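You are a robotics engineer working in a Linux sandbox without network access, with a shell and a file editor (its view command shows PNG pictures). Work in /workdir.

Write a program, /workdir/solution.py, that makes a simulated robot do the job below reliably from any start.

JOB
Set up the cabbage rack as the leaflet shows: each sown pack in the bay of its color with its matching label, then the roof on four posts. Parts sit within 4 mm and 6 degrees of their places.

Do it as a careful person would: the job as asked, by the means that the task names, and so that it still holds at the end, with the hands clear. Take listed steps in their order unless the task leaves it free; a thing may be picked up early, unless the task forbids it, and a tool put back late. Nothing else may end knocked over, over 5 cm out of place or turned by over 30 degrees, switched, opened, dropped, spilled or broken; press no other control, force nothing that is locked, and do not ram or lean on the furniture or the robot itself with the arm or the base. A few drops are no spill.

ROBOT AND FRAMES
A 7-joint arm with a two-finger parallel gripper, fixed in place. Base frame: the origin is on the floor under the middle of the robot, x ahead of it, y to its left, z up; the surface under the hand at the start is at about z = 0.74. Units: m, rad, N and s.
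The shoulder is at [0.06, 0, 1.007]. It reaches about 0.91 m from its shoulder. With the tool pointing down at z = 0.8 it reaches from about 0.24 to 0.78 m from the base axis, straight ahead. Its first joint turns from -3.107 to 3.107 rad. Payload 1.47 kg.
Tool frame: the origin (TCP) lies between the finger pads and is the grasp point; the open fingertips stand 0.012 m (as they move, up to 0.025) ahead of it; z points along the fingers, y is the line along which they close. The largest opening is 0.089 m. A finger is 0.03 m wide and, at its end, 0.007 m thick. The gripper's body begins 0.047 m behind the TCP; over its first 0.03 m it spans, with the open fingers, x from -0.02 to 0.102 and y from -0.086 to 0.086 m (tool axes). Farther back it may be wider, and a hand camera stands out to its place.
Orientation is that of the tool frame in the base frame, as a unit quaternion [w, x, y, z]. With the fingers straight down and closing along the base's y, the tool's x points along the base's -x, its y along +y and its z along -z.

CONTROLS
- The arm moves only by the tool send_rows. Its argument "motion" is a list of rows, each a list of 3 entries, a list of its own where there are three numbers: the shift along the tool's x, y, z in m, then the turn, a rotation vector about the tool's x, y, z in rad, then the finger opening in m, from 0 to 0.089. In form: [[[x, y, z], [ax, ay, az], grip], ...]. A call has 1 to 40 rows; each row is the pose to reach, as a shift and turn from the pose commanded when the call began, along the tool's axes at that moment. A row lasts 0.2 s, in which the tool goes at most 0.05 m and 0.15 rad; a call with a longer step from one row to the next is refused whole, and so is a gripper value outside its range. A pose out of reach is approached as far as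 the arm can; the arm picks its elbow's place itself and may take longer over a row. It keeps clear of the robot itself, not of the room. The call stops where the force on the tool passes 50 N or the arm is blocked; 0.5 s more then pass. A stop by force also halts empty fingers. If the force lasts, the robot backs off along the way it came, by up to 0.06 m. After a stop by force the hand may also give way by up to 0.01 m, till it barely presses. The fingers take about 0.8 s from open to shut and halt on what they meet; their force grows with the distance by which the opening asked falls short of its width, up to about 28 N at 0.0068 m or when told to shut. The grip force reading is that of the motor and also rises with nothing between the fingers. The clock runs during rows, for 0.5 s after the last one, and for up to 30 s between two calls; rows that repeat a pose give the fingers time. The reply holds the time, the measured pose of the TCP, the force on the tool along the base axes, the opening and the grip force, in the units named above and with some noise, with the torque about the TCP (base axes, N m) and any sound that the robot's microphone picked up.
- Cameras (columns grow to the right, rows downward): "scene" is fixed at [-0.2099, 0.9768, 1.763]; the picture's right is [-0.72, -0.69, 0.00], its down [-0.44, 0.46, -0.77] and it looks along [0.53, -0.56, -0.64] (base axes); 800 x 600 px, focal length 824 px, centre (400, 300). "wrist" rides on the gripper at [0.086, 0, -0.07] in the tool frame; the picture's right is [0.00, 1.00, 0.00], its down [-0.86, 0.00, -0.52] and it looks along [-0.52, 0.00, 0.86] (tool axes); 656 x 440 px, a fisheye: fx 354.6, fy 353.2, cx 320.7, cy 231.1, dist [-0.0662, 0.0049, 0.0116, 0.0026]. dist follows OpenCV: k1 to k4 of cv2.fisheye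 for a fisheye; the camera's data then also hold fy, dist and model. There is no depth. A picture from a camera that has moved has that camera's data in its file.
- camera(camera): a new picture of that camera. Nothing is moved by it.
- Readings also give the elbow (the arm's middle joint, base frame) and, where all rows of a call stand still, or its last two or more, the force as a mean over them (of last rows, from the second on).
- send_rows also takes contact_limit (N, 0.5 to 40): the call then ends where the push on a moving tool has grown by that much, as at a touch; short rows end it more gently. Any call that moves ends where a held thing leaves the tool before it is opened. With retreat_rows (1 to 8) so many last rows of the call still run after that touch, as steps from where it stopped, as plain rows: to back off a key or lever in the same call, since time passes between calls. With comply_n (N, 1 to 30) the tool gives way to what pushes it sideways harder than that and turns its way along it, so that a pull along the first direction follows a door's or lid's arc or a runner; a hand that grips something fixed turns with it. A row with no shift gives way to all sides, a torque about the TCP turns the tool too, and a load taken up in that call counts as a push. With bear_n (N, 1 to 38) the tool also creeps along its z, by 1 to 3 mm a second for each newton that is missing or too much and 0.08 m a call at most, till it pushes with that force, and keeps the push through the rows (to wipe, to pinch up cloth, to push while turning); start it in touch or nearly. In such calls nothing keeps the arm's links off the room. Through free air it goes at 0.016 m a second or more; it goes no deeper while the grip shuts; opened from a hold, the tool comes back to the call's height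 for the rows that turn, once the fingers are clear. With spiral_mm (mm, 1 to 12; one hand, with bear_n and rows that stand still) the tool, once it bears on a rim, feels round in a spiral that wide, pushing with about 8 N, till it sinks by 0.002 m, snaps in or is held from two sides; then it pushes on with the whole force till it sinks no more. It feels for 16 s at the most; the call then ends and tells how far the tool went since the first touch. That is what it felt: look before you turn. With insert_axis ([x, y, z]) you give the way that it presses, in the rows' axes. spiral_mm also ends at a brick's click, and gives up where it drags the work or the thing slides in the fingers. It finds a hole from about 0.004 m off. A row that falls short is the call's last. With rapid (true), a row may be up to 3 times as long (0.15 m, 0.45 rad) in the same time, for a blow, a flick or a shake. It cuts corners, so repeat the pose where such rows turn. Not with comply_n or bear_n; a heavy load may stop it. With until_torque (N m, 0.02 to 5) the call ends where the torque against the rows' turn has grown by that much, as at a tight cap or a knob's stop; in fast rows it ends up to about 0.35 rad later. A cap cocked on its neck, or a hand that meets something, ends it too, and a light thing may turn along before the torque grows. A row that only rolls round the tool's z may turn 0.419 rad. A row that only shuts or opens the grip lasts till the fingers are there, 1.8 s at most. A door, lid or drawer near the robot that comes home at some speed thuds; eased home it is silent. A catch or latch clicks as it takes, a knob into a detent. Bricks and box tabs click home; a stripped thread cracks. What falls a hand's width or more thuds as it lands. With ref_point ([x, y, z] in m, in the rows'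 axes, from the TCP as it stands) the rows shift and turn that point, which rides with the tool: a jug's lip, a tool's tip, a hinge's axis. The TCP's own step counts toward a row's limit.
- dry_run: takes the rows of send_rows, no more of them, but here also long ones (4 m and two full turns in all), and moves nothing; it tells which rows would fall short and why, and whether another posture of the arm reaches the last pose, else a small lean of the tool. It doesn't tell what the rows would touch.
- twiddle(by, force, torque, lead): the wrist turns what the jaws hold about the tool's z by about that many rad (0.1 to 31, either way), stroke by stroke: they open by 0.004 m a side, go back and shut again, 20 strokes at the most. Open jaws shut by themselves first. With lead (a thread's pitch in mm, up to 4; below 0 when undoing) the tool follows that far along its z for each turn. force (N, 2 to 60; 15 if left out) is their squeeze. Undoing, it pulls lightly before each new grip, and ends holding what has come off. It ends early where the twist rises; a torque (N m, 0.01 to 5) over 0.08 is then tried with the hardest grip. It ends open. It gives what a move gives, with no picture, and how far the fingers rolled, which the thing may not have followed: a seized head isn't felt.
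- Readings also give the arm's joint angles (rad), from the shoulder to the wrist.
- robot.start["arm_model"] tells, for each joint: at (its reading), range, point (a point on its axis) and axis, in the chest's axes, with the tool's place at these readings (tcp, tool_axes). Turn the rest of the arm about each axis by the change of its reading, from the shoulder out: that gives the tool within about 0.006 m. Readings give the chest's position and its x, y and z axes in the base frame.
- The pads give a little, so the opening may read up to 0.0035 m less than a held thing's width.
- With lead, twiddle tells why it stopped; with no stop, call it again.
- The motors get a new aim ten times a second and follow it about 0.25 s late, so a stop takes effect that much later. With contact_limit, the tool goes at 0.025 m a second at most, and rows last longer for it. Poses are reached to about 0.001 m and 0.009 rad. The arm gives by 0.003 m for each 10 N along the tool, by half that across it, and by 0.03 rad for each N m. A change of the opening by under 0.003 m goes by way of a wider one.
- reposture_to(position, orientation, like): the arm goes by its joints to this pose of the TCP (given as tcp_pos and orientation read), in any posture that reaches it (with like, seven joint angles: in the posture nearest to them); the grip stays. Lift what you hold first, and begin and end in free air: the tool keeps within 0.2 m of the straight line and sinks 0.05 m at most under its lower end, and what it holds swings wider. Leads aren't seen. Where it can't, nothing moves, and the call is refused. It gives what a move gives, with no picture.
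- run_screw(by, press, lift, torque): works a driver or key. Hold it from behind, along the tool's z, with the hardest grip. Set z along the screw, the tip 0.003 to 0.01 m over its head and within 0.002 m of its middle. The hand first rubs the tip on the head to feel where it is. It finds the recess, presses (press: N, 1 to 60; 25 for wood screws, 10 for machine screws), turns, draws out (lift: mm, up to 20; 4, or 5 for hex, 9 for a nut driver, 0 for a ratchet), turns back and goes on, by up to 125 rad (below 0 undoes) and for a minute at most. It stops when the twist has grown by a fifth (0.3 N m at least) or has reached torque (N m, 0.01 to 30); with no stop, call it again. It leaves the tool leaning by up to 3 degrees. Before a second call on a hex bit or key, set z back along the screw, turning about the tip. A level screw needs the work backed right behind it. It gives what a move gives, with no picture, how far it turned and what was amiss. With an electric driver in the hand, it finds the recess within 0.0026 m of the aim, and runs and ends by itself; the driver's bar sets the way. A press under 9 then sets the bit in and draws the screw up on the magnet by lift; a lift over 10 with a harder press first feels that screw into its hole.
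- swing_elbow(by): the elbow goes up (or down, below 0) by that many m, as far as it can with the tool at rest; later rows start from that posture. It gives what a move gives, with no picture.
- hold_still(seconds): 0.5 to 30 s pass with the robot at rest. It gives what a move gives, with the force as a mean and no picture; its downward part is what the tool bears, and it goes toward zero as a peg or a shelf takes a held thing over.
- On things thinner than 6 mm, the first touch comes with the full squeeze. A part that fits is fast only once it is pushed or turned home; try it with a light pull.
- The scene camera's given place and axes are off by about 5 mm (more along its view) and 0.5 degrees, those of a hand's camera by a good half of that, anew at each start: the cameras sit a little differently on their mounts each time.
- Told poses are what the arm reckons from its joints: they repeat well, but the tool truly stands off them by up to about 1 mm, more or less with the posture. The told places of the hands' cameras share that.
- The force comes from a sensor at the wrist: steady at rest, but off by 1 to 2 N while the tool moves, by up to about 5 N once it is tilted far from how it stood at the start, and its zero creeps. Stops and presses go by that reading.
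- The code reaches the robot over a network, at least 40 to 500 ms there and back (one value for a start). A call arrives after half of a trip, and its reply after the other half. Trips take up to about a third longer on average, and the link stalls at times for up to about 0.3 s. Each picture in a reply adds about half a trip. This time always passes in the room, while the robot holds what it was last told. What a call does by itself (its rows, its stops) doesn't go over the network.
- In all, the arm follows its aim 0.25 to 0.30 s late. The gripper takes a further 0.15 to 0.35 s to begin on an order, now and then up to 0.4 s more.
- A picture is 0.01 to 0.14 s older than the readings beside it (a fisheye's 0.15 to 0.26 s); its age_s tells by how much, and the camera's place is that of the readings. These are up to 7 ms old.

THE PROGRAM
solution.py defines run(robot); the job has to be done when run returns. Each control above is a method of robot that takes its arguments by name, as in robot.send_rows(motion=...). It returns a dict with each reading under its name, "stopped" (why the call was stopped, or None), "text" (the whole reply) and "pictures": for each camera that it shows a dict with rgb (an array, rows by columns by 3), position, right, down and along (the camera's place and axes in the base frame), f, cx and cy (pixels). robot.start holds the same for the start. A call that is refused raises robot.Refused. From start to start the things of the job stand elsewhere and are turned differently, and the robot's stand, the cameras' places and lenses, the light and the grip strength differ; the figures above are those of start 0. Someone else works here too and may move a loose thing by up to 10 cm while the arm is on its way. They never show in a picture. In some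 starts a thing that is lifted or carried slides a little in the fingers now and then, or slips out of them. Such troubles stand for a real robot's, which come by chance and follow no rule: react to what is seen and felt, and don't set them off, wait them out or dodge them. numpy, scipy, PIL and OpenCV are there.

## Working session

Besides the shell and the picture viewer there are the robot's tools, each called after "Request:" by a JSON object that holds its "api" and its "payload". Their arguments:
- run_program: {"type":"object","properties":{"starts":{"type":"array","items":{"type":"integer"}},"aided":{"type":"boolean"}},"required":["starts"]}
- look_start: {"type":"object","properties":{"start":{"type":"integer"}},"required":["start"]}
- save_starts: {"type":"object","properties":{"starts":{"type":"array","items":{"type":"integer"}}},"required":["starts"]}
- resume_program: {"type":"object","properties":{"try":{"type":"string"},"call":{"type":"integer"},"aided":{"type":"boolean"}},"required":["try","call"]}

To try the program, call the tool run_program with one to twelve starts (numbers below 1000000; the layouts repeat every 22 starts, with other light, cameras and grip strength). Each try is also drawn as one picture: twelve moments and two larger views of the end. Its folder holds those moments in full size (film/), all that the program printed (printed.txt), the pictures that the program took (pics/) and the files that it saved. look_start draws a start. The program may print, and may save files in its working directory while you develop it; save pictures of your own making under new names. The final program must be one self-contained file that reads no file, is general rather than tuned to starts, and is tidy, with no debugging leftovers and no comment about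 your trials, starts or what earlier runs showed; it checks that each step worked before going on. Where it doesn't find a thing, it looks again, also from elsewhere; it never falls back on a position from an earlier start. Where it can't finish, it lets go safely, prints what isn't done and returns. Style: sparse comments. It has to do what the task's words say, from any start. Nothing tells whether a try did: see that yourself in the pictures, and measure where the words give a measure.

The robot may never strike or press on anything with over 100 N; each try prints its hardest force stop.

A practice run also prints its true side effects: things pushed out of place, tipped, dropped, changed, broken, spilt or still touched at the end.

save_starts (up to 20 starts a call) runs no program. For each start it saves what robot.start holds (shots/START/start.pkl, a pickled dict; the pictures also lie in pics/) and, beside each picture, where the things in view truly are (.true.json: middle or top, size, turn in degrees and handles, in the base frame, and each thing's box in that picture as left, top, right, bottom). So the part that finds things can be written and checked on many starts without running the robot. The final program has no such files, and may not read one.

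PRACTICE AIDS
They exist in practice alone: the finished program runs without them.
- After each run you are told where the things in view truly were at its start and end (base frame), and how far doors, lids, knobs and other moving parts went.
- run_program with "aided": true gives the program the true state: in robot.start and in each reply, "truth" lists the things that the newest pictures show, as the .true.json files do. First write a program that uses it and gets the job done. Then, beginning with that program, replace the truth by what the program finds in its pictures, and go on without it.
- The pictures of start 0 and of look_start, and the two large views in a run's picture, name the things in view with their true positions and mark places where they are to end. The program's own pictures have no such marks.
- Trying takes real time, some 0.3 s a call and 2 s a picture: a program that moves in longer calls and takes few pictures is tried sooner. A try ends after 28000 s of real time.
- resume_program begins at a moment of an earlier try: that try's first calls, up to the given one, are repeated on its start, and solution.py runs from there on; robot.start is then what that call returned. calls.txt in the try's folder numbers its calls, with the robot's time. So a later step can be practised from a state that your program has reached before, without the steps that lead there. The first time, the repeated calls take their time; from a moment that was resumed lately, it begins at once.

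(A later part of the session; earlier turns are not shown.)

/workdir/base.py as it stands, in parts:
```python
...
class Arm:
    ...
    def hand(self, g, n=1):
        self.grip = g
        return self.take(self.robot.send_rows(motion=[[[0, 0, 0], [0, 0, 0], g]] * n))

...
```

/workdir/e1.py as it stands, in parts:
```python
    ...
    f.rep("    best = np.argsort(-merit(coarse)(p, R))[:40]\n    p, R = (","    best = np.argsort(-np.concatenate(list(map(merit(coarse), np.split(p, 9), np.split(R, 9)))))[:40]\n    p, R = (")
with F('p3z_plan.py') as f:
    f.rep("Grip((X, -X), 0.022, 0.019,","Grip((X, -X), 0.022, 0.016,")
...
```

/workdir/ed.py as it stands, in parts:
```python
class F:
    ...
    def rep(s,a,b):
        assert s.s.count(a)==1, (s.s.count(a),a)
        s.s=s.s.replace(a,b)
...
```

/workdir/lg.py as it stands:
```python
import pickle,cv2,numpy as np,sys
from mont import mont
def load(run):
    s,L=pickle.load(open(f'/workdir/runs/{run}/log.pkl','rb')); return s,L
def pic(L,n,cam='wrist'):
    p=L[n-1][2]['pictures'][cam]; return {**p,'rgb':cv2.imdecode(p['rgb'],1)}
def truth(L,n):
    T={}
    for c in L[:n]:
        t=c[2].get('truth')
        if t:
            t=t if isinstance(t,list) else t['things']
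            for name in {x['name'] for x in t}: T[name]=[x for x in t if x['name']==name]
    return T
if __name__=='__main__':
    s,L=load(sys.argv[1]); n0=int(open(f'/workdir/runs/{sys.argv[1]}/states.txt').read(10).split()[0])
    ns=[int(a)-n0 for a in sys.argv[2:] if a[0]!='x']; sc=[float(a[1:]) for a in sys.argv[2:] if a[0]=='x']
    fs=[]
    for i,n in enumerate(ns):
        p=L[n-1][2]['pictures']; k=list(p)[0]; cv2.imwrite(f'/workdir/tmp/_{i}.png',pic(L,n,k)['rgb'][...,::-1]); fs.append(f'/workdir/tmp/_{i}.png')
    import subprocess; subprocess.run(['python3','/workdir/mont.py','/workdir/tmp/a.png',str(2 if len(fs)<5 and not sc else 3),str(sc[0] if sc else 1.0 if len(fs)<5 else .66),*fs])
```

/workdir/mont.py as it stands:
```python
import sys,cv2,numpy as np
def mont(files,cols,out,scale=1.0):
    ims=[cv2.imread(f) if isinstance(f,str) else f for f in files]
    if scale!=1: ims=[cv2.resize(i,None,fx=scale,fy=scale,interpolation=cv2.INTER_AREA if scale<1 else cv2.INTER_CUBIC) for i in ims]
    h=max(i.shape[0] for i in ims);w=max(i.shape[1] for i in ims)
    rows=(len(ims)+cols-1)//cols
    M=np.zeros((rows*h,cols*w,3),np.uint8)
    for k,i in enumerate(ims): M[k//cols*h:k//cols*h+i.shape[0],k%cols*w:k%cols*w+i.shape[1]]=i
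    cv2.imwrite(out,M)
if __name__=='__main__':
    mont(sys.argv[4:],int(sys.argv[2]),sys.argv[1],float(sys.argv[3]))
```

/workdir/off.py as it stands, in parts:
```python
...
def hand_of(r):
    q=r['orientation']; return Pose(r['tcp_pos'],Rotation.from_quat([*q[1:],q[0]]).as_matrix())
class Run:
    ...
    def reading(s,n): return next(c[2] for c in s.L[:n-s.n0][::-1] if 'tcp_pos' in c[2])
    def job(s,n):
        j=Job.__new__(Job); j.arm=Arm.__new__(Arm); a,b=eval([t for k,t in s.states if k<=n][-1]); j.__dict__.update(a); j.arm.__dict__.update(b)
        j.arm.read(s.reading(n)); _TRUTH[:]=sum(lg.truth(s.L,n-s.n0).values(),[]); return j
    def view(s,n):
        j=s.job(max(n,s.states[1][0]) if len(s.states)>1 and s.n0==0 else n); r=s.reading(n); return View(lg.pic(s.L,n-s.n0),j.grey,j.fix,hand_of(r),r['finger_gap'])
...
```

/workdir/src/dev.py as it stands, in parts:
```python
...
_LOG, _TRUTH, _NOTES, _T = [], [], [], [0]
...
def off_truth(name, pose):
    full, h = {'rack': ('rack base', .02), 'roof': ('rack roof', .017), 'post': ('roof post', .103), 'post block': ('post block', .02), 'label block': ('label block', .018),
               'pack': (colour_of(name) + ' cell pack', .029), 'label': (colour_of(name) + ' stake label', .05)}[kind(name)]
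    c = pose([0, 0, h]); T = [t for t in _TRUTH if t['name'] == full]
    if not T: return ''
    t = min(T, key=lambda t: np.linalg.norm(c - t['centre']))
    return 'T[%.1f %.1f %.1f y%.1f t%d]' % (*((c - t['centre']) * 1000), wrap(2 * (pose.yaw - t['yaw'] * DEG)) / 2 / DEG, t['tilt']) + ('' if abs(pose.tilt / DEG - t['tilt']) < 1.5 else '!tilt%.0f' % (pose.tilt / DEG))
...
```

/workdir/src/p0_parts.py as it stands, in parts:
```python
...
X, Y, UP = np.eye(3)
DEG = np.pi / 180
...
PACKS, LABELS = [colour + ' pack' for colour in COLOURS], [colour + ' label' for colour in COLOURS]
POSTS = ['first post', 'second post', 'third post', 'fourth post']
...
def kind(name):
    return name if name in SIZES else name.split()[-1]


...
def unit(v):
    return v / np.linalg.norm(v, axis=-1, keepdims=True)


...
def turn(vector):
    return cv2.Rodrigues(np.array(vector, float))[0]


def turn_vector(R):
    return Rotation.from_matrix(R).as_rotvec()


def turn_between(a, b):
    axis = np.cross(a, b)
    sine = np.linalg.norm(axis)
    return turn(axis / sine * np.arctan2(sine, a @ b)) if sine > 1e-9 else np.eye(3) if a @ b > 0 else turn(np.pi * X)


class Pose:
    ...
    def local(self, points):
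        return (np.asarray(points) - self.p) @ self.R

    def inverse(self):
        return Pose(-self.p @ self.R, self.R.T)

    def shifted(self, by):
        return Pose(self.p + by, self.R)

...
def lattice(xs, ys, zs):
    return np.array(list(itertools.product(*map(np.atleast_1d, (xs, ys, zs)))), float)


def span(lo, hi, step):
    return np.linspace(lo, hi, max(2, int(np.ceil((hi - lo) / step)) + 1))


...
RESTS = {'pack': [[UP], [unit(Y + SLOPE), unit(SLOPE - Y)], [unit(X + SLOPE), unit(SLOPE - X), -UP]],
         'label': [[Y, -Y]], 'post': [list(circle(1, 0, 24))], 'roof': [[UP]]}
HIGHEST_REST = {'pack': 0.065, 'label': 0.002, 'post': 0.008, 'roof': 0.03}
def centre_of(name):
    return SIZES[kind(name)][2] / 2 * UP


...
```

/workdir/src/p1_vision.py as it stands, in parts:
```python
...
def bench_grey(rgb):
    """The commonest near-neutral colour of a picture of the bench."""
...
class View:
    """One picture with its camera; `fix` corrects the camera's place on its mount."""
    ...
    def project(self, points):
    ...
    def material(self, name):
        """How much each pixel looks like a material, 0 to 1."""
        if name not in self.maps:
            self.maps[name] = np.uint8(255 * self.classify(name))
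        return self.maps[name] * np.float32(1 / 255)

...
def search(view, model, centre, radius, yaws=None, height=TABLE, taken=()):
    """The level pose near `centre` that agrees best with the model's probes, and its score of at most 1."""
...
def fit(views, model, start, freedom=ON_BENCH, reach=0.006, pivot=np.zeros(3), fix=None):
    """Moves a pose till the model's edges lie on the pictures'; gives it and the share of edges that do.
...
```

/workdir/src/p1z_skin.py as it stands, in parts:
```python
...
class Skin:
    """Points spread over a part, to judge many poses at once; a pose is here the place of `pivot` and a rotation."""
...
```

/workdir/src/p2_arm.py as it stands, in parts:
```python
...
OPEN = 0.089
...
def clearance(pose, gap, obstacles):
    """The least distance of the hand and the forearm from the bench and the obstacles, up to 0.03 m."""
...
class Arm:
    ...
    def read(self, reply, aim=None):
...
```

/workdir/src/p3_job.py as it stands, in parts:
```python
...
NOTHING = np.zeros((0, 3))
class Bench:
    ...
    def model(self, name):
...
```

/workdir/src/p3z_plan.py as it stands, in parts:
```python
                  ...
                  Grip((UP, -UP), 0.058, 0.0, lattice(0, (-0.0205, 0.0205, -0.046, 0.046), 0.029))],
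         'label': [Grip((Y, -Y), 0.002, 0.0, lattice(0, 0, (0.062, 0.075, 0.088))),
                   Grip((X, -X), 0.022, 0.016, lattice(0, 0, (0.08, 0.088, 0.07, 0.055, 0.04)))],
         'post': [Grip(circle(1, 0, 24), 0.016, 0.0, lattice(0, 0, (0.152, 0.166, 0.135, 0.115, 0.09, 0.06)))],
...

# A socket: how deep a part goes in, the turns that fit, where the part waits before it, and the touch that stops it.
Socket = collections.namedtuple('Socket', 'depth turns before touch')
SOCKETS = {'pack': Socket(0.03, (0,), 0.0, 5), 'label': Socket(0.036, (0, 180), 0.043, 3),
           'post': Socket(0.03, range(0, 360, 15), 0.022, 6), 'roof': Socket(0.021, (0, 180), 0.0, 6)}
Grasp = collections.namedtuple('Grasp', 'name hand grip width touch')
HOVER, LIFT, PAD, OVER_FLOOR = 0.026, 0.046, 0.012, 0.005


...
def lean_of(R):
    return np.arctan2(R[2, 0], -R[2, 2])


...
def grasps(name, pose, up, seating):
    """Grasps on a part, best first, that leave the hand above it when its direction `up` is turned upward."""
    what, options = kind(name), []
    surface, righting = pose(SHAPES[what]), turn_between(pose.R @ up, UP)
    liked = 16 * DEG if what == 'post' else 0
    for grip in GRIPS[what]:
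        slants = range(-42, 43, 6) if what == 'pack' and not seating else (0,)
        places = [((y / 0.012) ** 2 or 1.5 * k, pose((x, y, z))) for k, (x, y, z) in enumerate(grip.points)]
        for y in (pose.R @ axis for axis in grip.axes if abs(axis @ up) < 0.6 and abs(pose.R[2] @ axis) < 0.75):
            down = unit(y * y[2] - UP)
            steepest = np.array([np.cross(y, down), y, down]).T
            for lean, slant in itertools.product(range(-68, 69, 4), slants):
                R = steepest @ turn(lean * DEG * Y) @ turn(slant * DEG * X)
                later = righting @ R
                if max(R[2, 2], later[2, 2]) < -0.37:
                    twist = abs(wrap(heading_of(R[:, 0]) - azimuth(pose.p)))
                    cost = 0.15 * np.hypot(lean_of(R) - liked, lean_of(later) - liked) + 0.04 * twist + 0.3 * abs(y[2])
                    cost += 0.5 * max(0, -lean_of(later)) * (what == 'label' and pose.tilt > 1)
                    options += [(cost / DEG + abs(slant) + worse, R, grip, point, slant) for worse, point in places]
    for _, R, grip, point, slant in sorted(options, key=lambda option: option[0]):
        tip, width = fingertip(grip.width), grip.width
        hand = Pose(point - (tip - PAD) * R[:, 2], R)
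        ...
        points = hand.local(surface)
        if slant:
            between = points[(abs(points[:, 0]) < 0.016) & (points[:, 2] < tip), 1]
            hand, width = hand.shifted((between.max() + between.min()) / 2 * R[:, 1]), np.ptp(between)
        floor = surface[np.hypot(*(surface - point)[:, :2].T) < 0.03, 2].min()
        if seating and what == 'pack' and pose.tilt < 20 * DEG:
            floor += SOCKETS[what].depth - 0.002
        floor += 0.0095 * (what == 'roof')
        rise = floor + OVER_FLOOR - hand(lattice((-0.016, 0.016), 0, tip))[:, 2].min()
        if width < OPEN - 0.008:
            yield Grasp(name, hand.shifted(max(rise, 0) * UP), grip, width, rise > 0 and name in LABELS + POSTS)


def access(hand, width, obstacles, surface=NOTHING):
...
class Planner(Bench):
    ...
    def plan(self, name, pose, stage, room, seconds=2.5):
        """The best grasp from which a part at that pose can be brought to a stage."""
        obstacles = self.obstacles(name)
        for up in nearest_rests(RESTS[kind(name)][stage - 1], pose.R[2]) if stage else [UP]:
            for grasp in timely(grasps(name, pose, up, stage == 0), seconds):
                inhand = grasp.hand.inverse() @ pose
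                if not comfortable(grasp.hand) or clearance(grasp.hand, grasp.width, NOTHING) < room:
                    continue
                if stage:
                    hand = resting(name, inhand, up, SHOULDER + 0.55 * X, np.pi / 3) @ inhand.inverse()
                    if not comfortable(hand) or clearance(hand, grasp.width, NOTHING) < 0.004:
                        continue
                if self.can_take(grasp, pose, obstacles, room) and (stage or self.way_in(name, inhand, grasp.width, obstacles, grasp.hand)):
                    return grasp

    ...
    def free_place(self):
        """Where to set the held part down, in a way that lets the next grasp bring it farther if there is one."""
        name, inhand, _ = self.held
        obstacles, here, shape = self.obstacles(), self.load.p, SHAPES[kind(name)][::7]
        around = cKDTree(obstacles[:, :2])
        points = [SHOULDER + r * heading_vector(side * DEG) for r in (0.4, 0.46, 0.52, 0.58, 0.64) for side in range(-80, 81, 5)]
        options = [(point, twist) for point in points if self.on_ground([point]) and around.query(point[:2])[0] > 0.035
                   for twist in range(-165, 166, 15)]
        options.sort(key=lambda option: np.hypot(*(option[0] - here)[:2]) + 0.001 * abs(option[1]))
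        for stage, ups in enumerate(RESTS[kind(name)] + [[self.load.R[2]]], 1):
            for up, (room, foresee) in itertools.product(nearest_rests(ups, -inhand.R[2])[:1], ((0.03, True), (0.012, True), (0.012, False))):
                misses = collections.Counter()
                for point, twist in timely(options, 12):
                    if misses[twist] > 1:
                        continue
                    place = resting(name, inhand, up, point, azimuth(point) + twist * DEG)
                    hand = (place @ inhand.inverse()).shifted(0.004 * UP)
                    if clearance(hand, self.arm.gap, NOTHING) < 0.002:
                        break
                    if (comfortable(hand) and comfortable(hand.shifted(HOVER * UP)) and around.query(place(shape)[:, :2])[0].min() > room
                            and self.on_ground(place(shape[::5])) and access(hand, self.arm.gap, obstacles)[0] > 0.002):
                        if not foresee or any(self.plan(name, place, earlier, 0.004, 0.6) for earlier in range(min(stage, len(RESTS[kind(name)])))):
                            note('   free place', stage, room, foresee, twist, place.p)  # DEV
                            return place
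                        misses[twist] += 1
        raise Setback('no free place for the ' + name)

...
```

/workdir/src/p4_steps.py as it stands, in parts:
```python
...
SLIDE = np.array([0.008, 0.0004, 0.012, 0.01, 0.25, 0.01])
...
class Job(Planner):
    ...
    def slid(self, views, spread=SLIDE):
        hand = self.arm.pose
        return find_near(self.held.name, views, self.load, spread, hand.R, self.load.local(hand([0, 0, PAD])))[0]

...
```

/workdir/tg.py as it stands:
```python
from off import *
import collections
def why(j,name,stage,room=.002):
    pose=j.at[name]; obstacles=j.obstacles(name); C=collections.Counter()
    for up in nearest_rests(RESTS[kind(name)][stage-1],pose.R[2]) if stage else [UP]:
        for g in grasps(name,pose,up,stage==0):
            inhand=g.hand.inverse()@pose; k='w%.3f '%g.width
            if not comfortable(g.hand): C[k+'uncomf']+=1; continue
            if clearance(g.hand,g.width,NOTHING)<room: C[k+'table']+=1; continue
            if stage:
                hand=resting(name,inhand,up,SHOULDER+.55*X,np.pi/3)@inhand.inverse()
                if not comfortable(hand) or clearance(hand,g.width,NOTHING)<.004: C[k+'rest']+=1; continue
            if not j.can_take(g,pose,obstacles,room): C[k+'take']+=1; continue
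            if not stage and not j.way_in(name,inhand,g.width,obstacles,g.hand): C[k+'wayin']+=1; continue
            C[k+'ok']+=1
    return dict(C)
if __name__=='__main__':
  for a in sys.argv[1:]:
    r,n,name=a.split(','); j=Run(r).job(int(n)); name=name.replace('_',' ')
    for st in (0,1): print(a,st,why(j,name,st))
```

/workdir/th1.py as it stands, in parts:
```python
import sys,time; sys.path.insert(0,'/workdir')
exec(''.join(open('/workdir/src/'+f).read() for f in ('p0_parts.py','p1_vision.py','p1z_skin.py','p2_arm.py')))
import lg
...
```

View /workdir/tmp/a.png

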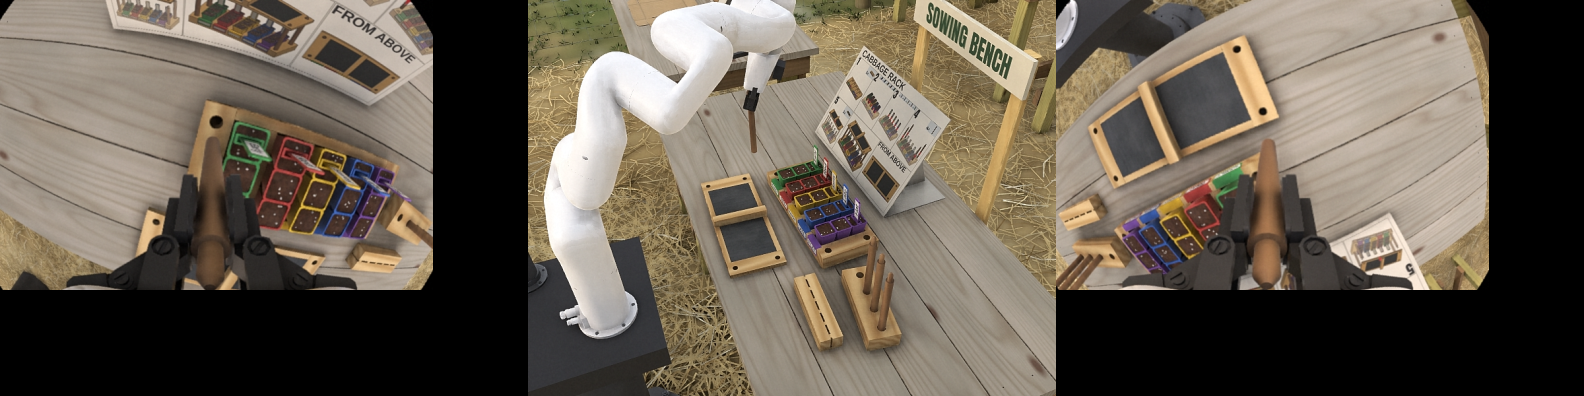

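```bash
cd /workdir && python3 - <<'E'
import re,glob,numpy as np
for f in sorted(glob.glob('/workdir/runs/0[123]*_start*/notes.txt')):
    if f.split('/')[3][:3]<'013': continue
    cur=None; out=[]
    for l in open(f):
        if 'gripped' in l:
            cur=l.split()[3:5] if 'post' in l else None
            if cur: out.append([])
        elif cur and 'lowered' in l:
            m=re.findall(r'\[(.*?)\]',l); p=[float(x) for x in m[0].split()]; out[-1].append('(%.1f %.1f|%.1f)'%tuple(p))
    for o in out:
        if len(o)>1: print(f.split('/')[3],' '.join(o))
E
python3 - <<'E'
import sys; sys.path.insert(0,'/workdir')
import lg
s,L=lg.load('031_start3')
for n in (356,357,361): print(L[n-1][1].get('contact_limit'),len(L[n-1][1]['motion']),L[n-1][2]['text'][:700]); print()
E
```

```text
019_start0 (-0.6 1.2|27.8) (2.5 -0.4|30.0) (-0.8 0.7|0.2)
019_start15 (0.3 -0.2|29.4) (1.4 2.0|30.0) (-0.7 -1.8|29.8) (-1.9 1.3|29.9) (2.3 -0.4|0.1)
019_start19 (0.1 0.1|28.4) (2.7 0.9|29.8) (-1.8 -0.0|-0.3)
019_start9 (-0.4 0.6|27.9) (1.4 0.3|29.5) (-2.0 -0.8|29.9) (0.2 3.2|29.8) (1.2 -1.4|29.9) (4.3 2.4|0.1)
019_start9 (0.2 0.1|28.6) (2.8 0.2|29.9) (-1.9 -0.2|30.0) (0.6 2.0|-0.1)
019_start9 (-0.3 0.5|28.7) (2.4 -1.0|30.1) (-1.2 0.7|28.5) (1.1 2.1|0.1)
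022_start11 (0.0 -0.3|32.8) (2.0 1.3|32.9) (-1.7 -1.1|3.0)
031_start12 (0.3 -0.3|27.5) (1.5 -2.1|27.6) (-1.4 1.9|27.4) (2.2 1.1|27.4) (-1.9 -0.6|27.6) (2.5 -4.7|27.8) (-1.6 4.9|-2.4)
031_start17 (-0.1 0.2|28.4) (2.1 -1.5|30.3) (-1.1 1.2|0.1)
031_start3 (0.3 -0.3|27.5) (1.7 0.2|28.0) (-2.3 -0.5|30.1) (-0.4 2.1|30.0) (1.1 -1.2|28.0) (4.5 2.1|30.1) (-3.5 -0.9|30.2)
031_start7 (0.6 0.2|30.4) (2.0 0.4|30.4) (-1.9 -0.4|0.4)
4 3 t: 725.5
tcp_pos: [0.6573, 0.2798, 0.9486]
orientation: [-0.021, 0.979, 0.152, 0.137]
ft_force: [0.0, 0.0, 0.5]
torque: [-0.03, 0.04, -0.01]
finger_gap: 0.0158
gripper_force: 27.3
joint angles: [0.319, 0.466, 0.159, 1.562, -0.148, 0.848, 0.229]
elbow: [0.226, 0.0639, 1.245]
joints allow a turn about the tool's z of: [3.316, -3.665]
chest position: [0.0001, 0.0001, 1.007]
chest axes: [[1.0, 0.0, 0.0], [0.0, 1.0, 0.0], [0.0, 0.0, 1.0]]

4 9 t: 727.8
tcp_pos: [0.6572, 0.2799, 0.9422]
orientation: [-0.021, 0.979, 0.152, 0.137]
ft_force: [-0.2, -0.1, 0.2]
torque: [-0.08, 0.0, -0.02]
finger_gap: 0.0158
gripper_force: 27.1
joint angles: [0.321, 0.473, 0.157, 1.571, -0.15, 0.833, 0.23]
elbow: [0.2281, 0.0638, 1.2442]
joints allow a turn about the tool's z of: [3.316, -3.665]
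chest position: [0.0001, 0.0001, 1.007]
chest axes: [[1.0, 0.0, 0.0], [0.0, 1.0, 0.0], [0.0, 0.0, 1.0]]
stopped in row 8: the force on the tool changed by as much as was asked; the commanded pose now lies on the row's line, as far along as the tool got

4 10 t: 734.0
tcp_pos: [0.6586, 0.2804, 0.9427]
orientation: [-0.021, 0.979, 0.152, 0.137]
ft_force: [0.0, 0.1, 0.5]
torque: [-0.11, 0.03, -0.02]
finger_gap: 0.0158
gripper_force: 27.2
joint angles: [0.321, 0.478, 0.157, 1.562, -0.15, 0.838, 0.23]
elbow: [0.229, 0.0651, 1.243]
joints allow a turn about the tool's z of: [3.316, -3.665]
chest position: [0.0001, 0.0001, 1.007]
chest axes: [[1.0, 0.0, 0.0], [0.0, 1.0, 0.0], [0.0, 0.0, 1.0]]
stopped in row 8: the force on the tool changed by as much as was asked; the commanded pose now lies on the row's line, as far along as the tool got
```

```bash
cd /workdir && python3 - <<'E'
from off import *
R=Run('031_start3'); 
print([(n,R.L[n-1][0],list(R.L[n-1][2]['pictures'])) for n in range(382,388)])
j=R.job(386)
p0=lg.pic(R.L,383,'scene'); p1=lg.pic(R.L,386,'scene') if 'scene' in R.L[385][2]['pictures'] else lg.pic(R.L,385,'scene')
g=bench_grey(p0['rgb']); r=R.reading(386); hand=hand_of(r)
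b=View(p0,g,np.zeros(6),hand_of(R.reading(383)),.0158); s=View(p1,g,np.zeros(6),hand,.0158)
c=s.project((hand@j.held.pose)(centre_of('post'))).astype(int)
def crop(im): return cv2.resize(im[c[1]-70:c[1]+70,c[0]-50:c[0]+50],None,fx=4,fy=4,interpolation=cv2.INTER_NEAREST)
g3=lambda m: np.repeat((m*255).astype(np.uint8)[...,None],3,2)
cv2.imwrite('tmp/a.png',np.hstack([crop(p1['rgb'][...,::-1]),crop(g3(s.material('post')*s.clear)),crop(g3(b.material('post')))]))
for dy in range(-10,45,6): print(dy, np.round([s.a[c[1]+dy,c[0]-2:c[0]+3].mean(),s.b[c[1]+dy,c[0]-2:c[0]+3].mean(),s.value[c[1]+dy,c[0]-2:c[0]+3].mean()],2))
E
```

```text
[(382, 'send_rows', []), (383, 'send_rows', []), (384, 'camera', ['scene']), (385, 'send_rows', []), (386, 'camera', ['scene']), (387, 'camera', ['wrist'])]Traceback (most recent call last):
  File "<stdin>", line 5, in <module>
  File "/workdir/lg.py", line 6, in pic
    p=L[n-1][2]['pictures'][cam]; return {**p,'rgb':cv2.imdecode(p['rgb'],1)}
      ~~~~~~~~~~~~~~~~~~~~~^^^^^
KeyError: 'scene'
```

View /workdir/tmp/a.png

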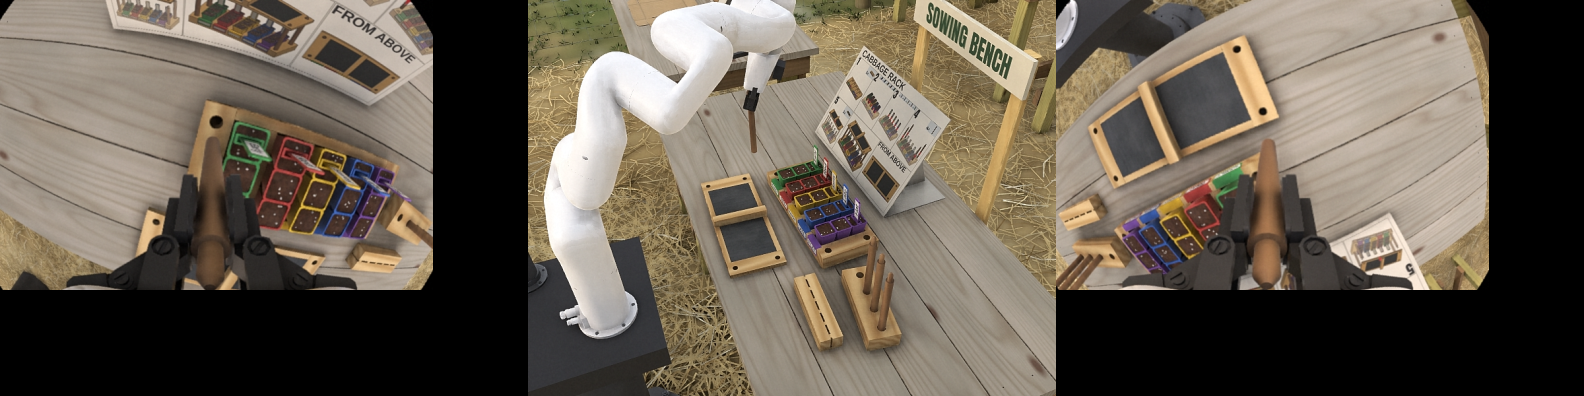

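```bash
cd /workdir && cat > tsc.py <<'E'
from off import *
R=Run(sys.argv[1]); n0,n1=int(sys.argv[2]),int(sys.argv[3]); mat=sys.argv[4]
j=R.job(n1)
p0=lg.pic(R.L,n0-R.n0,'scene'); p1=lg.pic(R.L,n1-R.n0,'scene')
g=bench_grey(p0['rgb']); r=R.reading(n1); hand=hand_of(r)
b=View(p0,g,np.zeros(6),hand_of(R.reading(n0)),.0158); s=View(p1,g,np.zeros(6),hand,.0158)
c=s.project((hand@j.held.pose)(centre_of(j.held.name))).astype(int)
def crop(im): return cv2.resize(im[c[1]-70:c[1]+70,c[0]-50:c[0]+50],None,fx=3,fy=3,interpolation=cv2.INTER_NEAREST)
g3=lambda m: np.repeat((m*255).astype(np.uint8)[...,None],3,2)
cv2.imwrite('tmp/a.png',np.hstack([crop(p1['rgb'][...,::-1]),crop(g3(s.material(mat)*s.clear)),crop(g3(b.material(mat)))]))
for dy in range(-10,45,8): print(dy, np.round([s.a[c[1]+dy,c[0]-2:c[0]+3].mean(),s.b[c[1]+dy,c[0]-2:c[0]+3].mean(),s.value[c[1]+dy,c[0]-2:c[0]+3].mean()],2))
E
python3 tsc.py 031_start3 384 386 post
```

```text
-10 [ 0.07 -0.    0.27]
-2 [ 0.25 -0.25  0.59]
6 [ 0.23 -0.24  0.63]
14 [ 0.23 -0.21  0.65]
22 [ 0.2  -0.19  0.71]
30 [ 0.16 -0.16  0.77]
38 [ 0.13 -0.13  0.84]
```

View /workdir/tmp/a.png

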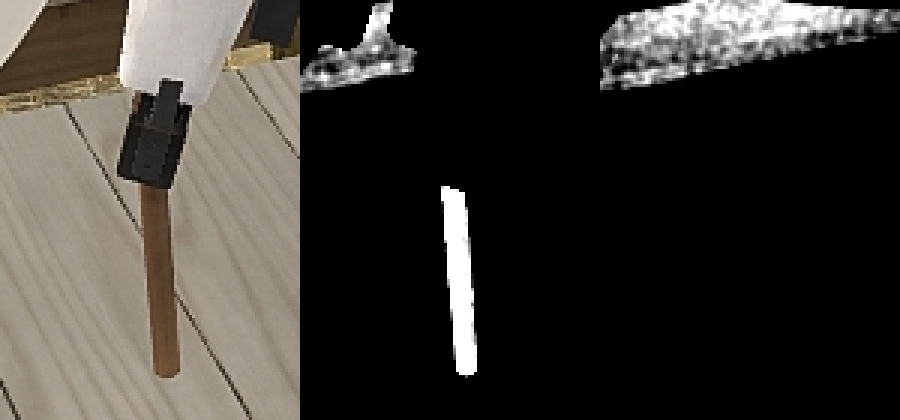

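```bash
cd /workdir && cat > tsh.py <<'E'
from off import *
import glob,re
for f in sorted(glob.glob('runs/0[123]*_start*/notes.txt')):
    run=f.split('/')[1]
    if run[:3]<'019': continue
    ns=[int(l.split()[0]) for l in open(f) if '   shown' in l]
    if not ns: continue
    R=Run(run)
    for n in ns:
        try:
            j=R.job(n-1); name=j.held.name
        except Exception as e: print(run,n,'skip',repr(e)[:50]); continue
        sc=[k for k in range(n-8,n+1) if k>R.n0 and 'scene' in R.L[k-1-R.n0][2]['pictures']][-2:]
        p0,p1=(lg.pic(R.L,k-R.n0,'scene') for k in sc); grey=bench_grey(p0['rgb'])
        j=R.job(n-1); _TRUTH[:]=sum(lg.truth(R.L,n-R.n0).values(),[])
        r0=R.reading(sc[0]); before=View(p0,grey,np.zeros(6),hand_of(r0),r0['finger_gap']); scene=View(p1,grey,np.zeros(6),j.arm.pose,j.arm.gap)
        skin=Skin(name,900,np.zeros(3)); material=skin.patches[0][0]; rack,model=j.at['rack'],j.model('rack')
        scene.expected[...,1]=1-cv2.dilate(before.material(material),np.ones((3,3)))
        seen,_=search(before,model,rack.p,0.04,rack.yaw+np.arange(-2,3)*DEG)
        fix=np.r_[0,0,0,turn_vector(turn_between(unit(before.told.local(seen.p)),unit(before.told.local(rack.p))))]
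        fit([before,scene],model,rack,np.full(6,1e-4),0.008,fix=fix); w=R.view(n)
        print(run,n,name,off_truth(name,j.load),'|',*[off_truth(name,j.slid(vs,1.3*SLIDE)) for vs in ([w,scene],[scene])])
E
python3 tsh.py
```

```text
Traceback (most recent call last):
  File "/workdir/tsh.py", line 15, in <module>
    j=R.job(n-1); _TRUTH[:]=sum(lg.truth(R.L,n-R.n0).values(),[])
                  ^^^^^^
NameError: name '_TRUTH' is not defined
```

```bash
cd /workdir && sed -i 's/^from off import \*/from off import *\nfrom off import _TRUTH/' tsh.py && python3 tsh.py; grep -h "   shown" runs/01[3-9]*/notes.txt | cut -c1-250 | head
```

```text
019_start15 140 red label T[-0.9 0.2 0.5 y-0.3 t11] | T[3.8 -0.0 -1.3 y-0.3 t11] T[3.4 0.7 -2.6 y-0.8 t11]
019_start15 146 red label T[3.4 1.1 -2.3 y-0.0 t11] | T[2.2 1.2 -2.8 y0.0 t11] T[2.7 0.8 -2.3 y-0.3 t11]
019_start15 152 red label T[2.1 0.6 -2.4 y-0.1 t11] | T[2.1 0.1 -2.6 y-0.1 t11] T[1.9 0.1 -2.9 y0.3 t11]
019_start9 185 green label T[24.5 19.3 33.8 y0.2 t38]!tilt0 | T[-0.3 0.8 -2.1 y0.7 t38] T[0.4 0.6 -3.8 y-0.1 t38]
019_start9 191 green label T[0.9 0.6 -2.6 y0.3 t10]!tilt8 | T[1.0 -0.2 -1.4 y0.2 t10] T[0.7 0.1 -0.6 y0.4 t10]
019_start9 197 green label T[1.8 -0.2 0.4 y0.3 t9] | T[0.5 -1.3 -3.7 y0.3 t9]!tilt7 T[0.7 -0.4 -3.3 y0.7 t9]
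022_start10 55 red pack T[0.1 2.6 -0.6 y5.2 t85]!tilt90 | T[2.7 1.5 -0.5 y4.7 t85]!tilt89 T[-1.0 3.1 0.1 y4.8 t85]!tilt90
022_start10 60 red pack T[2.7 2.0 0.3 y5.2 t85]!tilt89 | T[3.7 1.6 0.0 y5.2 t85]!tilt88 T[-0.4 2.2 3.4 y4.8 t85]!tilt88
022_start10 65 red pack T[4.0 1.5 0.3 y5.7 t85]!tilt89 | T[4.0 1.3 0.3 y5.5 t85]!tilt88 T[-0.5 2.1 1.5 y6.1 t85]!tilt89
022_start13 88 blue pack T[-0.5 0.2 1.7 y4.0 t88]!tilt90 | T[0.7 -0.2 -1.4 y4.4 t88]!tilt90 T[-3.4 1.2 1.0 y4.3 t88]!tilt90
022_start13 93 blue pack T[0.9 0.1 -1.0 y-6.2 t88]!tilt90 | T[1.5 -0.6 1.1 y-6.4 t88]!tilt90 T[-1.0 1.5 -2.2 y-5.5 t88]!tilt90
022_start13 98 blue pack T[0.8 -0.7 2.2 y-6.6 t88]!tilt90 | T[0.7 -1.0 2.2 y-6.7 t88]!tilt90 T[-2.0 0.5 -2.5 y-6.9 t88]!tilt90
022_start14 132 purple pack T[2.0 1.7 -0.5 y-0.4 t7] | T[0.2 0.2 0.9 y-0.5 t7]!tilt12 T[-1.3 -0.2 0.1 y-0.9 t7]!tilt9
022_start14 140 purple pack T[1.4 -0.0 1.5 y0.5 t4]!tilt7 | T[1.5 0.9 -3.0 y0.7 t4] T[0.8 0.3 5.0 y0.3 t4]!tilt1
022_start14 400 second post T[-4.7 -3.5 2.1 y-2.7 t0] | T[-2.9 -2.0 4.1 y-2.8 t0] T[0.4 0.8 5.0 y-2.7 t0]
022_start14 407 second post T[-5.2 -3.9 1.6 y-3.0 t0] | T[-2.3 -1.8 1.2 y-2.9 t0] T[0.1 -0.8 -4.4 y-3.1 t0]
022_start3 188 purple label T[-1.9 0.6 25.9 y0.0 t0] | T[-1.1 0.3 2.0 y0.9 t0] T[-1.0 -0.0 0.5 y-0.0 t0]
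022_start3 212 green label T[0.7 -0.6 -0.5 y-0.1 t0] | T[-1.4 0.6 -0.7 y-0.3 t0]!tilt3 T[-2.2 0.5 -0.5 y-0.2 t0]
022_start4 110 green pack T[-0.9 -1.3 3.9 y-0.5 t91] | T[-2.5 -2.8 8.4 y0.8 t91] T[0.5 -0.9 -1.1 y0.1 t91]
022_start4 115 green pack T[-3.0 -3.0 15.7 y-1.8 t91] | T[-3.0 -3.2 15.5 y-2.0 t91] T[4.1 2.0 -8.6 y-1.2 t91]
022_start4 120 green pack T[-2.8 -3.6 15.5 y-1.8 t91] | T[-2.8 -3.4 15.6 y-2.4 t91] T[3.5 0.8 -11.0 y-0.4 t91]
022_start4 141 green pack T[-8.7 -5.7 11.9 y6.1 t88]!tilt90 | T[-1.9 -1.2 2.9 y6.9 t88]!tilt91 T[1.4 0.7 -8.7 y4.8 t88]!tilt91
022_start4 146 green pack T[1.6 0.6 1.9 y6.5 t87]!tilt90 | T[2.2 0.7 1.7 y6.2 t87]!tilt90 T[4.7 3.1 -9.3 y6.0 t87]!tilt90
022_start4 151 green pack T[2.4 0.8 0.9 y10.8 t85]!tilt90 | T[2.5 0.8 1.2 y10.7 t85]!tilt90 T[2.1 0.5 -12.8 y8.5 t85]!tilt89
022_start5 108 yellow pack T[-3.0 -0.9 3.2 y3.3 t87]!tilt90 | T[-0.5 1.9 0.9 y3.5 t87]!tilt90 T[-1.7 0.6 -1.4 y2.8 t87]!tilt90
022_start5 113 yellow pack T[0.2 1.2 1.2 y3.6 t87]!tilt89 | T[-0.1 0.6 1.5 y3.8 t87]!tilt90 T[-0.1 1.1 -3.5 y3.1 t87]!tilt89
022_start5 118 yellow pack T[-0.4 -0.8 0.0 y36.8 t87]!tilt90 | T[-0.3 0.4 -1.3 y39.0 t87]!tilt90 T[-1.7 -2.4 -1.1 y45.1 t87]!tilt90
022_start6 89 yellow pack T[-0.8 -1.4 -2.1 y-0.8 t89] | T[1.1 -0.8 1.2 y-0.3 t89] T[-3.4 -2.5 -0.1 y-1.4 t89]
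022_start6 94 yellow pack T[0.7 -0.5 0.6 y-1.5 t91] | T[0.4 -0.5 2.3 y-33.8 t91] T[0.9 0.1 -0.2 y-1.8 t91]
022_start6 99 yellow pack T[1.0 -1.1 2.3 y-27.8 t91] | T[1.0 -0.7 2.2 y-40.0 t91] T[1.3 -0.9 -2.2 y0.1 t91]
022_start8 79 red pack T[-6.3 3.2 3.2 y0.9 t90] | T[2.0 -1.6 0.2 y0.6 t90] T[-0.1 -0.2 1.1 y0.7 t90]
022_start8 84 red pack T[4.9 -2.2 10.3 y0.7 t90] | T[-0.3 1.3 -0.6 y0.7 t90] T[-2.6 1.5 0.2 y0.5 t90]
022_start8 89 red pack T[1.0 -1.2 -0.5 y-0.1 t90] | T[2.3 -2.1 0.4 y-0.1 t90] T[-0.8 -0.1 0.1 y0.2 t90]
023_start6 86 purple pack T[-2.2 -1.1 -1.7 y-0.5 t11]!tilt14 | T[1.3 0.1 -7.5 y-0.4 t11]!tilt20 T[-1.1 -0.8 5.2 y-0.6 t11]!tilt14
023_start6 91 purple pack T[3.4 0.9 -2.2 y-0.3 t11]!tilt15 | T[-2.9 -2.5 -4.3 y-0.3 t11]!tilt14 T[1.8 -0.2 -1.1 y-0.3 t11]!tilt9
023_start6 96 purple pack T[2.3 0.4 -1.9 y-0.2 t11]!tilt15 | T[1.2 -0.0 5.5 y-0.2 t11]!tilt7 T[1.6 0.5 0.9 y-0.5 t11]
023_start9 143 purple pack T[0.3 0.3 0.7 y-0.1 t14] | T[-0.1 -0.2 1.3 y-0.4 t14] T[1.0 1.5 -0.6 y0.3 t14]
023_start9 148 purple pack T[-0.8 -0.6 1.2 y-0.4 t14] | T[-0.6 -0.6 1.3 y-0.7 t14] T[1.5 1.6 1.3 y-0.5 t14]
023_start9 153 purple pack T[0.6 -0.2 0.7 y-0.6 t14] | T[-0.4 -1.4 2.1 y0.4 t14] T[0.8 0.2 -4.0 y-0.6 t14]!tilt12
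030_start2 93 purple pack T[-2.0 -4.7 -2.0 y-0.1 t7]!tilt14 | T[1.1 1.6 -9.1 y-0.6 t7]!tilt17 T[1.1 1.0 3.1 y-0.1 t7]
030_start2 98 purple pack T[-2.1 -4.3 -2.2 y0.2 t8]!tilt15 | T[1.0 1.8 -7.4 y-0.3 t8]!tilt15 T[0.6 -0.8 -1.8 y-0.2 t8]!tilt4
031_start17 186 blue label T[-1.3 1.6 2.0 y-0.5 t0] | T[2.2 -2.2 1.0 y-0.4 t0]!tilt4 T[1.7 -1.1 0.8 y-0.4 t0]
031_start17 192 blue label T[-0.5 1.5 0.2 y-0.1 t1] | T[-0.1 1.1 -0.5 y-0.3 t1] T[0.9 0.0 -0.9 y-0.1 t1]
031_start17 198 blue label T[-0.6 0.7 0.2 y0.6 t0] | T[0.3 -0.3 -0.3 y0.4 t0] T[-0.0 -0.2 -0.3 y0.6 t0]
031_start17 396 third post T[-0.3 0.1 -2.1 y-7.6 t0] | T[-0.0 -0.6 -1.1 y-7.9 t0] T[0.3 0.3 -1.3 y-7.7 t0]
031_start3 229 green label T[0.8 -0.4 -0.4 y-0.2 t0] | T[-1.3 0.5 0.0 y-0.1 t0] T[-1.9 0.9 0.5 y-0.1 t0]
031_start3 387 first post T[-1.4 0.3 0.4 y-0.1 t1] | T[2.5 -1.8 19.4 y-0.4 t1]!tilt3 T[-1.1 0.1 4.0 y-0.1 t1]
031_start3 398 first post T[-3.9 2.3 24.7 y-1.5 t5]!tilt0 | T[-2.1 1.6 25.2 y-1.5 t5]!tilt3 T[-2.4 1.3 8.9 y-1.6 t5]
031_start3 410 first post T[-8.5 4.6 28.9 y-2.0 t9]!tilt1 | T[-4.3 2.3 29.6 y-1.7 t9] T[-2.0 1.0 2.2 y-1.9 t9]
031_start3 421 first post T[0.8 0.0 29.8 y-1.7 t4]!tilt0 | T[7.1 -2.4 50.3 y-2.7 t4]!tilt12 T[-2.5 1.0 3.8 y-1.7 t4]
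031_start3 431 first post T[-10.9 4.3 38.3 y-3.8 t5]!tilt12 | T[-16.5 6.4 40.9 y-3.4 t5]!tilt10 T[-2.5 -0.5 16.2 y-3.7 t5]
031_start3 441 first post T[10.0 -4.7 37.2 y-3.9 t8]!tilt12 | T[11.0 -5.2 39.1 y-4.1 t8]!tilt11 T[-2.7 0.2 7.9 y-4.4 t8]
152 306s    shown 0.943 [0.148 0.0539 0.0237 -2.51 0.206 1.16] 0.383 [0.509 -0.683 37.7] [-0.026 39.8 -0.0321] T[0.9 -0.7 0.3 y0.4 t0] T[23.8 -22.4 26.3 y0.5 t0]!tilt40
228 443s    shown 0.95 [0.0504 0.242 0.0274 -2.39 0.255 0.716] 0.563 [-0.745 -0.121 0.457] [0.0704 1.55 -0.0535] T[-0.2 0.2 0.5 y0.7 t21] T[0.4 -1.3 0.4 y0.7 t21]!tilt23
234 452s    shown 0.945 [0.0519 0.177 0.041 -2.46 0.262 0.783] 0.558 [0.31 0.058 -0.293] [-0.0714 0.227 0.189] T[0.1 -1.3 -0.0 y0.3 t21]!tilt23 T[0.2 -1.2 -0.3 y0.1 t21]!tilt23
240 462s    shown 0.941 [0.0607 0.182 0.0319 -2.44 0.236 0.79] 0.608 [0.0834 2.08 0.403] [-0.0683 1.48 0.0836] T[0.6 -0.7 0.3 y-0.6 t21]!tilt23 T[0.1 -0.3 0.9 y-0.6 t21]!tilt25
354 624s    shown 0.885 [-2.29 1.3 1.27 -6.72 -0.718 -2.91] 0.694 [-0.364 -0.385 1.28] [-0.354 6.73 -0.296] T[-1.6 -0.8 0.2 y0.1 t0] T[3.5 2.9 1.1 y0.4 t0]!tilt7
140 252s    shown 0.908 [-0.142 -0.169 2.73 2.33 1.29 -3.44] 0.626 [5.13 1.22 -1.83] [0.657 0.38 0.573] T[-0.9 0.2 0.5 y-0.3 t11] T[3.5 0.5 -2.2 y-0.3 t11]
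146 259s    shown 0.914 [1.8 0.356 0.0026 2.97 -0.748 -2.53] 0.699 [-1.89 -0.0317 -0.954] [0.0249 -1.12 -0.0547] T[3.4 1.1 -2.3 y-0.0 t11] T[2.4 1.2 -3.1 y0.0 t11]
152 266s    shown 0.917 [1.58 0.391 0.247 2.97 -0.507 -2.69] 0.868 [0.837 -1.07 -0.498] [-0.459 1.14 -0.284] T[2.1 0.6 -2.4 y-0.1 t11] T[1.8 0.0 -2.9 y-0.2 t11]
185 382s    shown 0.796 [0.221 -0.939 1.68 0.329 0.55 6.52] 0.833 [-61.2 0.477 -26.7] [0.585 -36.7 0.179] T[24.5 19.3 33.8 y0.2 t38]!tilt0 T[-0.4 0.2 -2.9 y0.0 t38]
191 391s    shown 0.795 [0.644 -0.613 2.31 1.05 -0.0377 1.6] 0.728 [-1.57 -1.16 0.739] [-0.345 -1.18 -0.463] T[0.9 0.6 -2.6 y0.3 t10]!tilt8 T[1.0 -0.2 -1.9 y0.4 t10]
```

```bash
cd /workdir && python3 - <<'E'
import lg,numpy as np
for run,ns in (('031_start18',(198,199,221,222,236,237)),('031_start3',(267,268,288,289,309,310)),('031_start16',(219,220))):
    s,L=lg.load(run)
    for n in ns:
        c=L[n-1]; r=c[2]
        print(run,n,c[1].get('contact_limit'),len(c[1].get('motion',[])),r.get('tcp_pos'),r.get('ft_force'),r.get('torque'),r.get('finger_gap'),str(r['stopped'])[:30])
E
grep -E "plan yellow label|gripped yellow label" runs/031_start3/notes.txt | cut -c1-150
```

```text
031_start18 198 3 7 [0.5286, 0.014, 0.7636] [1.0, 0.0, 0.8] [-0.01, 0.12, 0.01] 0.0457 stopped in row 7: the force on
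031_start18 199 None 3 [0.5296, 0.0139, 0.7671] [-0.1, -0.5, 7.1] [-0.02, 0.15, 0.0] 0.0158 None
031_start18 221 3 7 [0.5415, 0.0118, 0.7665] [0.8, 0.0, 0.4] [0.01, 0.14, 0.0] 0.0335 stopped in row 6: the force on
031_start18 222 None 3 [0.5417, 0.0118, 0.7669] [0.3, -0.2, 2.9] [0.01, 0.16, 0.0] 0.022 None
031_start18 236 3 7 [0.5201, -0.0343, 0.7678] [0.3, -0.1, 0.9] [-0.02, 0.09, 0.03] 0.0457 stopped in row 7: the force on
031_start18 237 None 3 [0.521, -0.0348, 0.7691] [0.3, -0.4, 4.5] [-0.03, 0.11, 0.03] 0.022 None
031_start3 267 3 7 [0.5147, -0.0375, 0.7638] [-0.3, -0.2, 0.4] [0.02, -0.04, -0.02] 0.0459 stopped in row 7: the force on
031_start3 268 None 3 [0.5163, -0.0375, 0.7671] [-0.6, 0.3, 6.8] [0.08, 0.01, -0.03] 0.0165 None
031_start3 288 3 7 [0.4989, -0.0368, 0.7637] [0.0, -0.8, 0.6] [0.11, -0.01, -0.02] 0.0465 stopped in row 7: the force on
031_start3 289 None 3 [0.4999, -0.0371, 0.7671] [-0.7, 0.7, 7.3] [0.12, 0.06, -0.03] 0.0145 None
031_start3 309 3 7 [0.5119, -0.0374, 0.7662] [-0.4, -0.3, 0.8] [0.04, -0.02, 0.0] 0.0459 stopped in row 7: the force on
031_start3 310 None 3 [0.5123, -0.0374, 0.7681] [-0.1, 0.0, 3.9] [0.0, 0.01, -0.02] 0.0221 None
031_start16 219 3 7 [0.4535, -0.0413, 0.7676] [-0.2, -0.1, 0.7] [-0.01, 0.02, 0.0] 0.0464 stopped in row 6: the force on
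031_start16 220 None 3 [0.454, -0.0419, 0.7693] [-0.3, -1.1, 4.3] [0.02, 0.07, 0.04] 0.022 None
241 502s    plan yellow label 0 0.004 [0 0 75] [-93.1 -0 -0] 0.002 False
246 515s    gripped yellow label 0.002 [-0.2 -0.3 0.4] [-0.127 -0.392 -0.3]
261 542s    plan yellow label 1 0.004 [0 -29 70] [-3.6 0 -0] 0.022 True
268 561s    gripped yellow label 0.0165 [-0.6 0.3 6.8] [2.02 -0.136 -2.9]
282 582s    plan yellow label 1 0.004 [0 -29 55] [-3.03 0 -0] 0.022 True
289 597s    gripped yellow label 0.0145 [-0.7 0.7 7.3] [1.31 -0.0444 -2.9]
303 617s    plan yellow label 1 0.004 [0 -31.8 67.3] [-3.07 12 0] 0.022 True
310 632s    gripped yellow label 0.0221 [-0.1 0 3.9] [0.702 0.0823 -4.68]
319 650s    plan yellow label 0 0.004 [-0 -33.3 85.3] [-0.387 -24 -0] 0.022 True
326 663s    gripped yellow label 0.0221 [0.5 -0.4 3.1] [1.17 -0.0366 -4.75]
```

```bash
cd /workdir
cp -r src old/src_031; cat ed.py; python3 - <<'E'
from ed import F
with F('p0_parts.py') as f:
    f.rep("""'label': [[Y, -Y]], 'post'""","""'label': [[Y, -Y], [X, -X]], 'post'""")
with F('p3z_plan.py') as f:
    f.rep("lattice(0, 0, (0.062, 0.075, 0.088)))","lattice(0, 0, (0.062, 0.075, 0.088, 0.04, 0.02)))")
    f.rep("(0.08, 0.088, 0.07, 0.055, 0.04)","(0.08, 0.088, 0.07, 0.055, 0.04, 0.025)")
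    f.span("# A socket: how deep","HOVER, LIFT",'''# A socket: how deep a part goes in, the turns that fit, where the part waits before it, and the touch that stops it.
Socket = collections.namedtuple('Socket', 'depth turns before rim touch')
SOCKETS = {'pack': Socket(0.03, (0,), 0.0, 4, 5), 'label': Socket(0.036, (0, 180), 0.043, 4, 3),
           'post': Socket(0.03, range(0, 360, 15), 0.022, 12, 8), 'roof': Socket(0.021, (0, 180), 0.0, 6, 6)}
Grasp = collections.namedtuple('Grasp', 'name hand grip width touch askew')
LET_GO = collections.defaultdict(float, label=0.015, post=0.006)
''')
    f.rep("""        slants = range(-42, 43, 6) if what == 'pack' and not seating else (0,)
""","")
    f.rep("""            for lean, slant in itertools.product(range(-68, 69, 4), slants):
                R = steepest @ turn(lean * DEG * Y) @ turn(slant * DEG * X)
""","""            slants = {'pack': range(-42, 43, 6), 'label': {0, 10 * round(np.arcsin(y[2]) / DEG / 10)}}.get(what, (0,))
            for lean, slant in itertools.product(range(-68, 69, 4), (0,) if seating else slants):
                R = steepest @ turn(slant * DEG * X) @ turn(lean * DEG * Y) if what == 'label' else steepest @ turn(lean * DEG * Y) @ turn(slant * DEG * X)
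""")
    f.rep("""        rise = floor + OVER_FLOOR - hand(lattice((-0.016, 0.016), 0, tip))[:, 2].min()
        if width < OPEN - 0.008:
            yield Grasp(name, hand.shifted(max(rise, 0) * UP), grip, width, rise > 0 and name in LABELS + POSTS)
""","""        rise = floor + OVER_FLOOR - hand(lattice((-0.016, 0.016), 0, tip))[:, 2].min()
        # Fingertips that stand flat on the bench ride up over a label; their corners catch it.
        if width < OPEN - 0.008 and (what != 'label' or rise < 0.006 or abs(lean_of(R)) > 10 * DEG):
            yield Grasp(name, hand.shifted(max(rise, 0) * UP), grip, width, rise > 0 and name in LABELS + POSTS, slant != 0)
""")
    f.rep("clearance(hand, grasp.width, NOTHING) < 0.004:","clearance(hand, grasp.width, NOTHING) < 0.004 - LET_GO[kind(name)]:")
    f.rep("""                    hand = (place @ inhand.inverse()).shifted(0.004 * UP)
                    if clearance(hand, self.arm.gap, NOTHING) < 0.002:
                        break
""","""                    short = max(0, -0.002 - clearance(place @ inhand.inverse(), self.arm.gap, NOTHING))
                    hand = (place @ inhand.inverse()).shifted((0.004 + short) * UP)
                    if short > LET_GO[kind(name)]:
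                        break
""")
E
sed -i 's/ud=//' tg.py; python3 - <<'E'
import numpy as np
exec(open('/workdir/off.py').read())
# sign check for the level slant
y=unit(np.array([0,1,.5])); down=unit(y*y[2]-UP); S=np.array([np.cross(y,down),y,down]).T
for s in (27,-27): print(s,(S@turn(s*DEG*X))[:,1].round(2))
E
```

```text
class F:
    def __init__(s,p): s.p='/workdir/src/'+p; s.s=open(s.p).read()
    def __enter__(s): return s
    def __exit__(s,*a):
        if a[0] is None: open(s.p,'w').write(s.s)
    def rep(s,a,b):
        assert s.s.count(a)==1, (s.s.count(a),a)
        s.s=s.s.replace(a,b)
    def span(s,a,b,new):
        i=s.s.index(a); j=s.s.index(b,i+1) if b else len(s.s)
        s.s=s.s[:i]+new+s.s[j:]
27 [ 0.    1.   -0.01]
-27 [0.   0.59 0.8 ]
```

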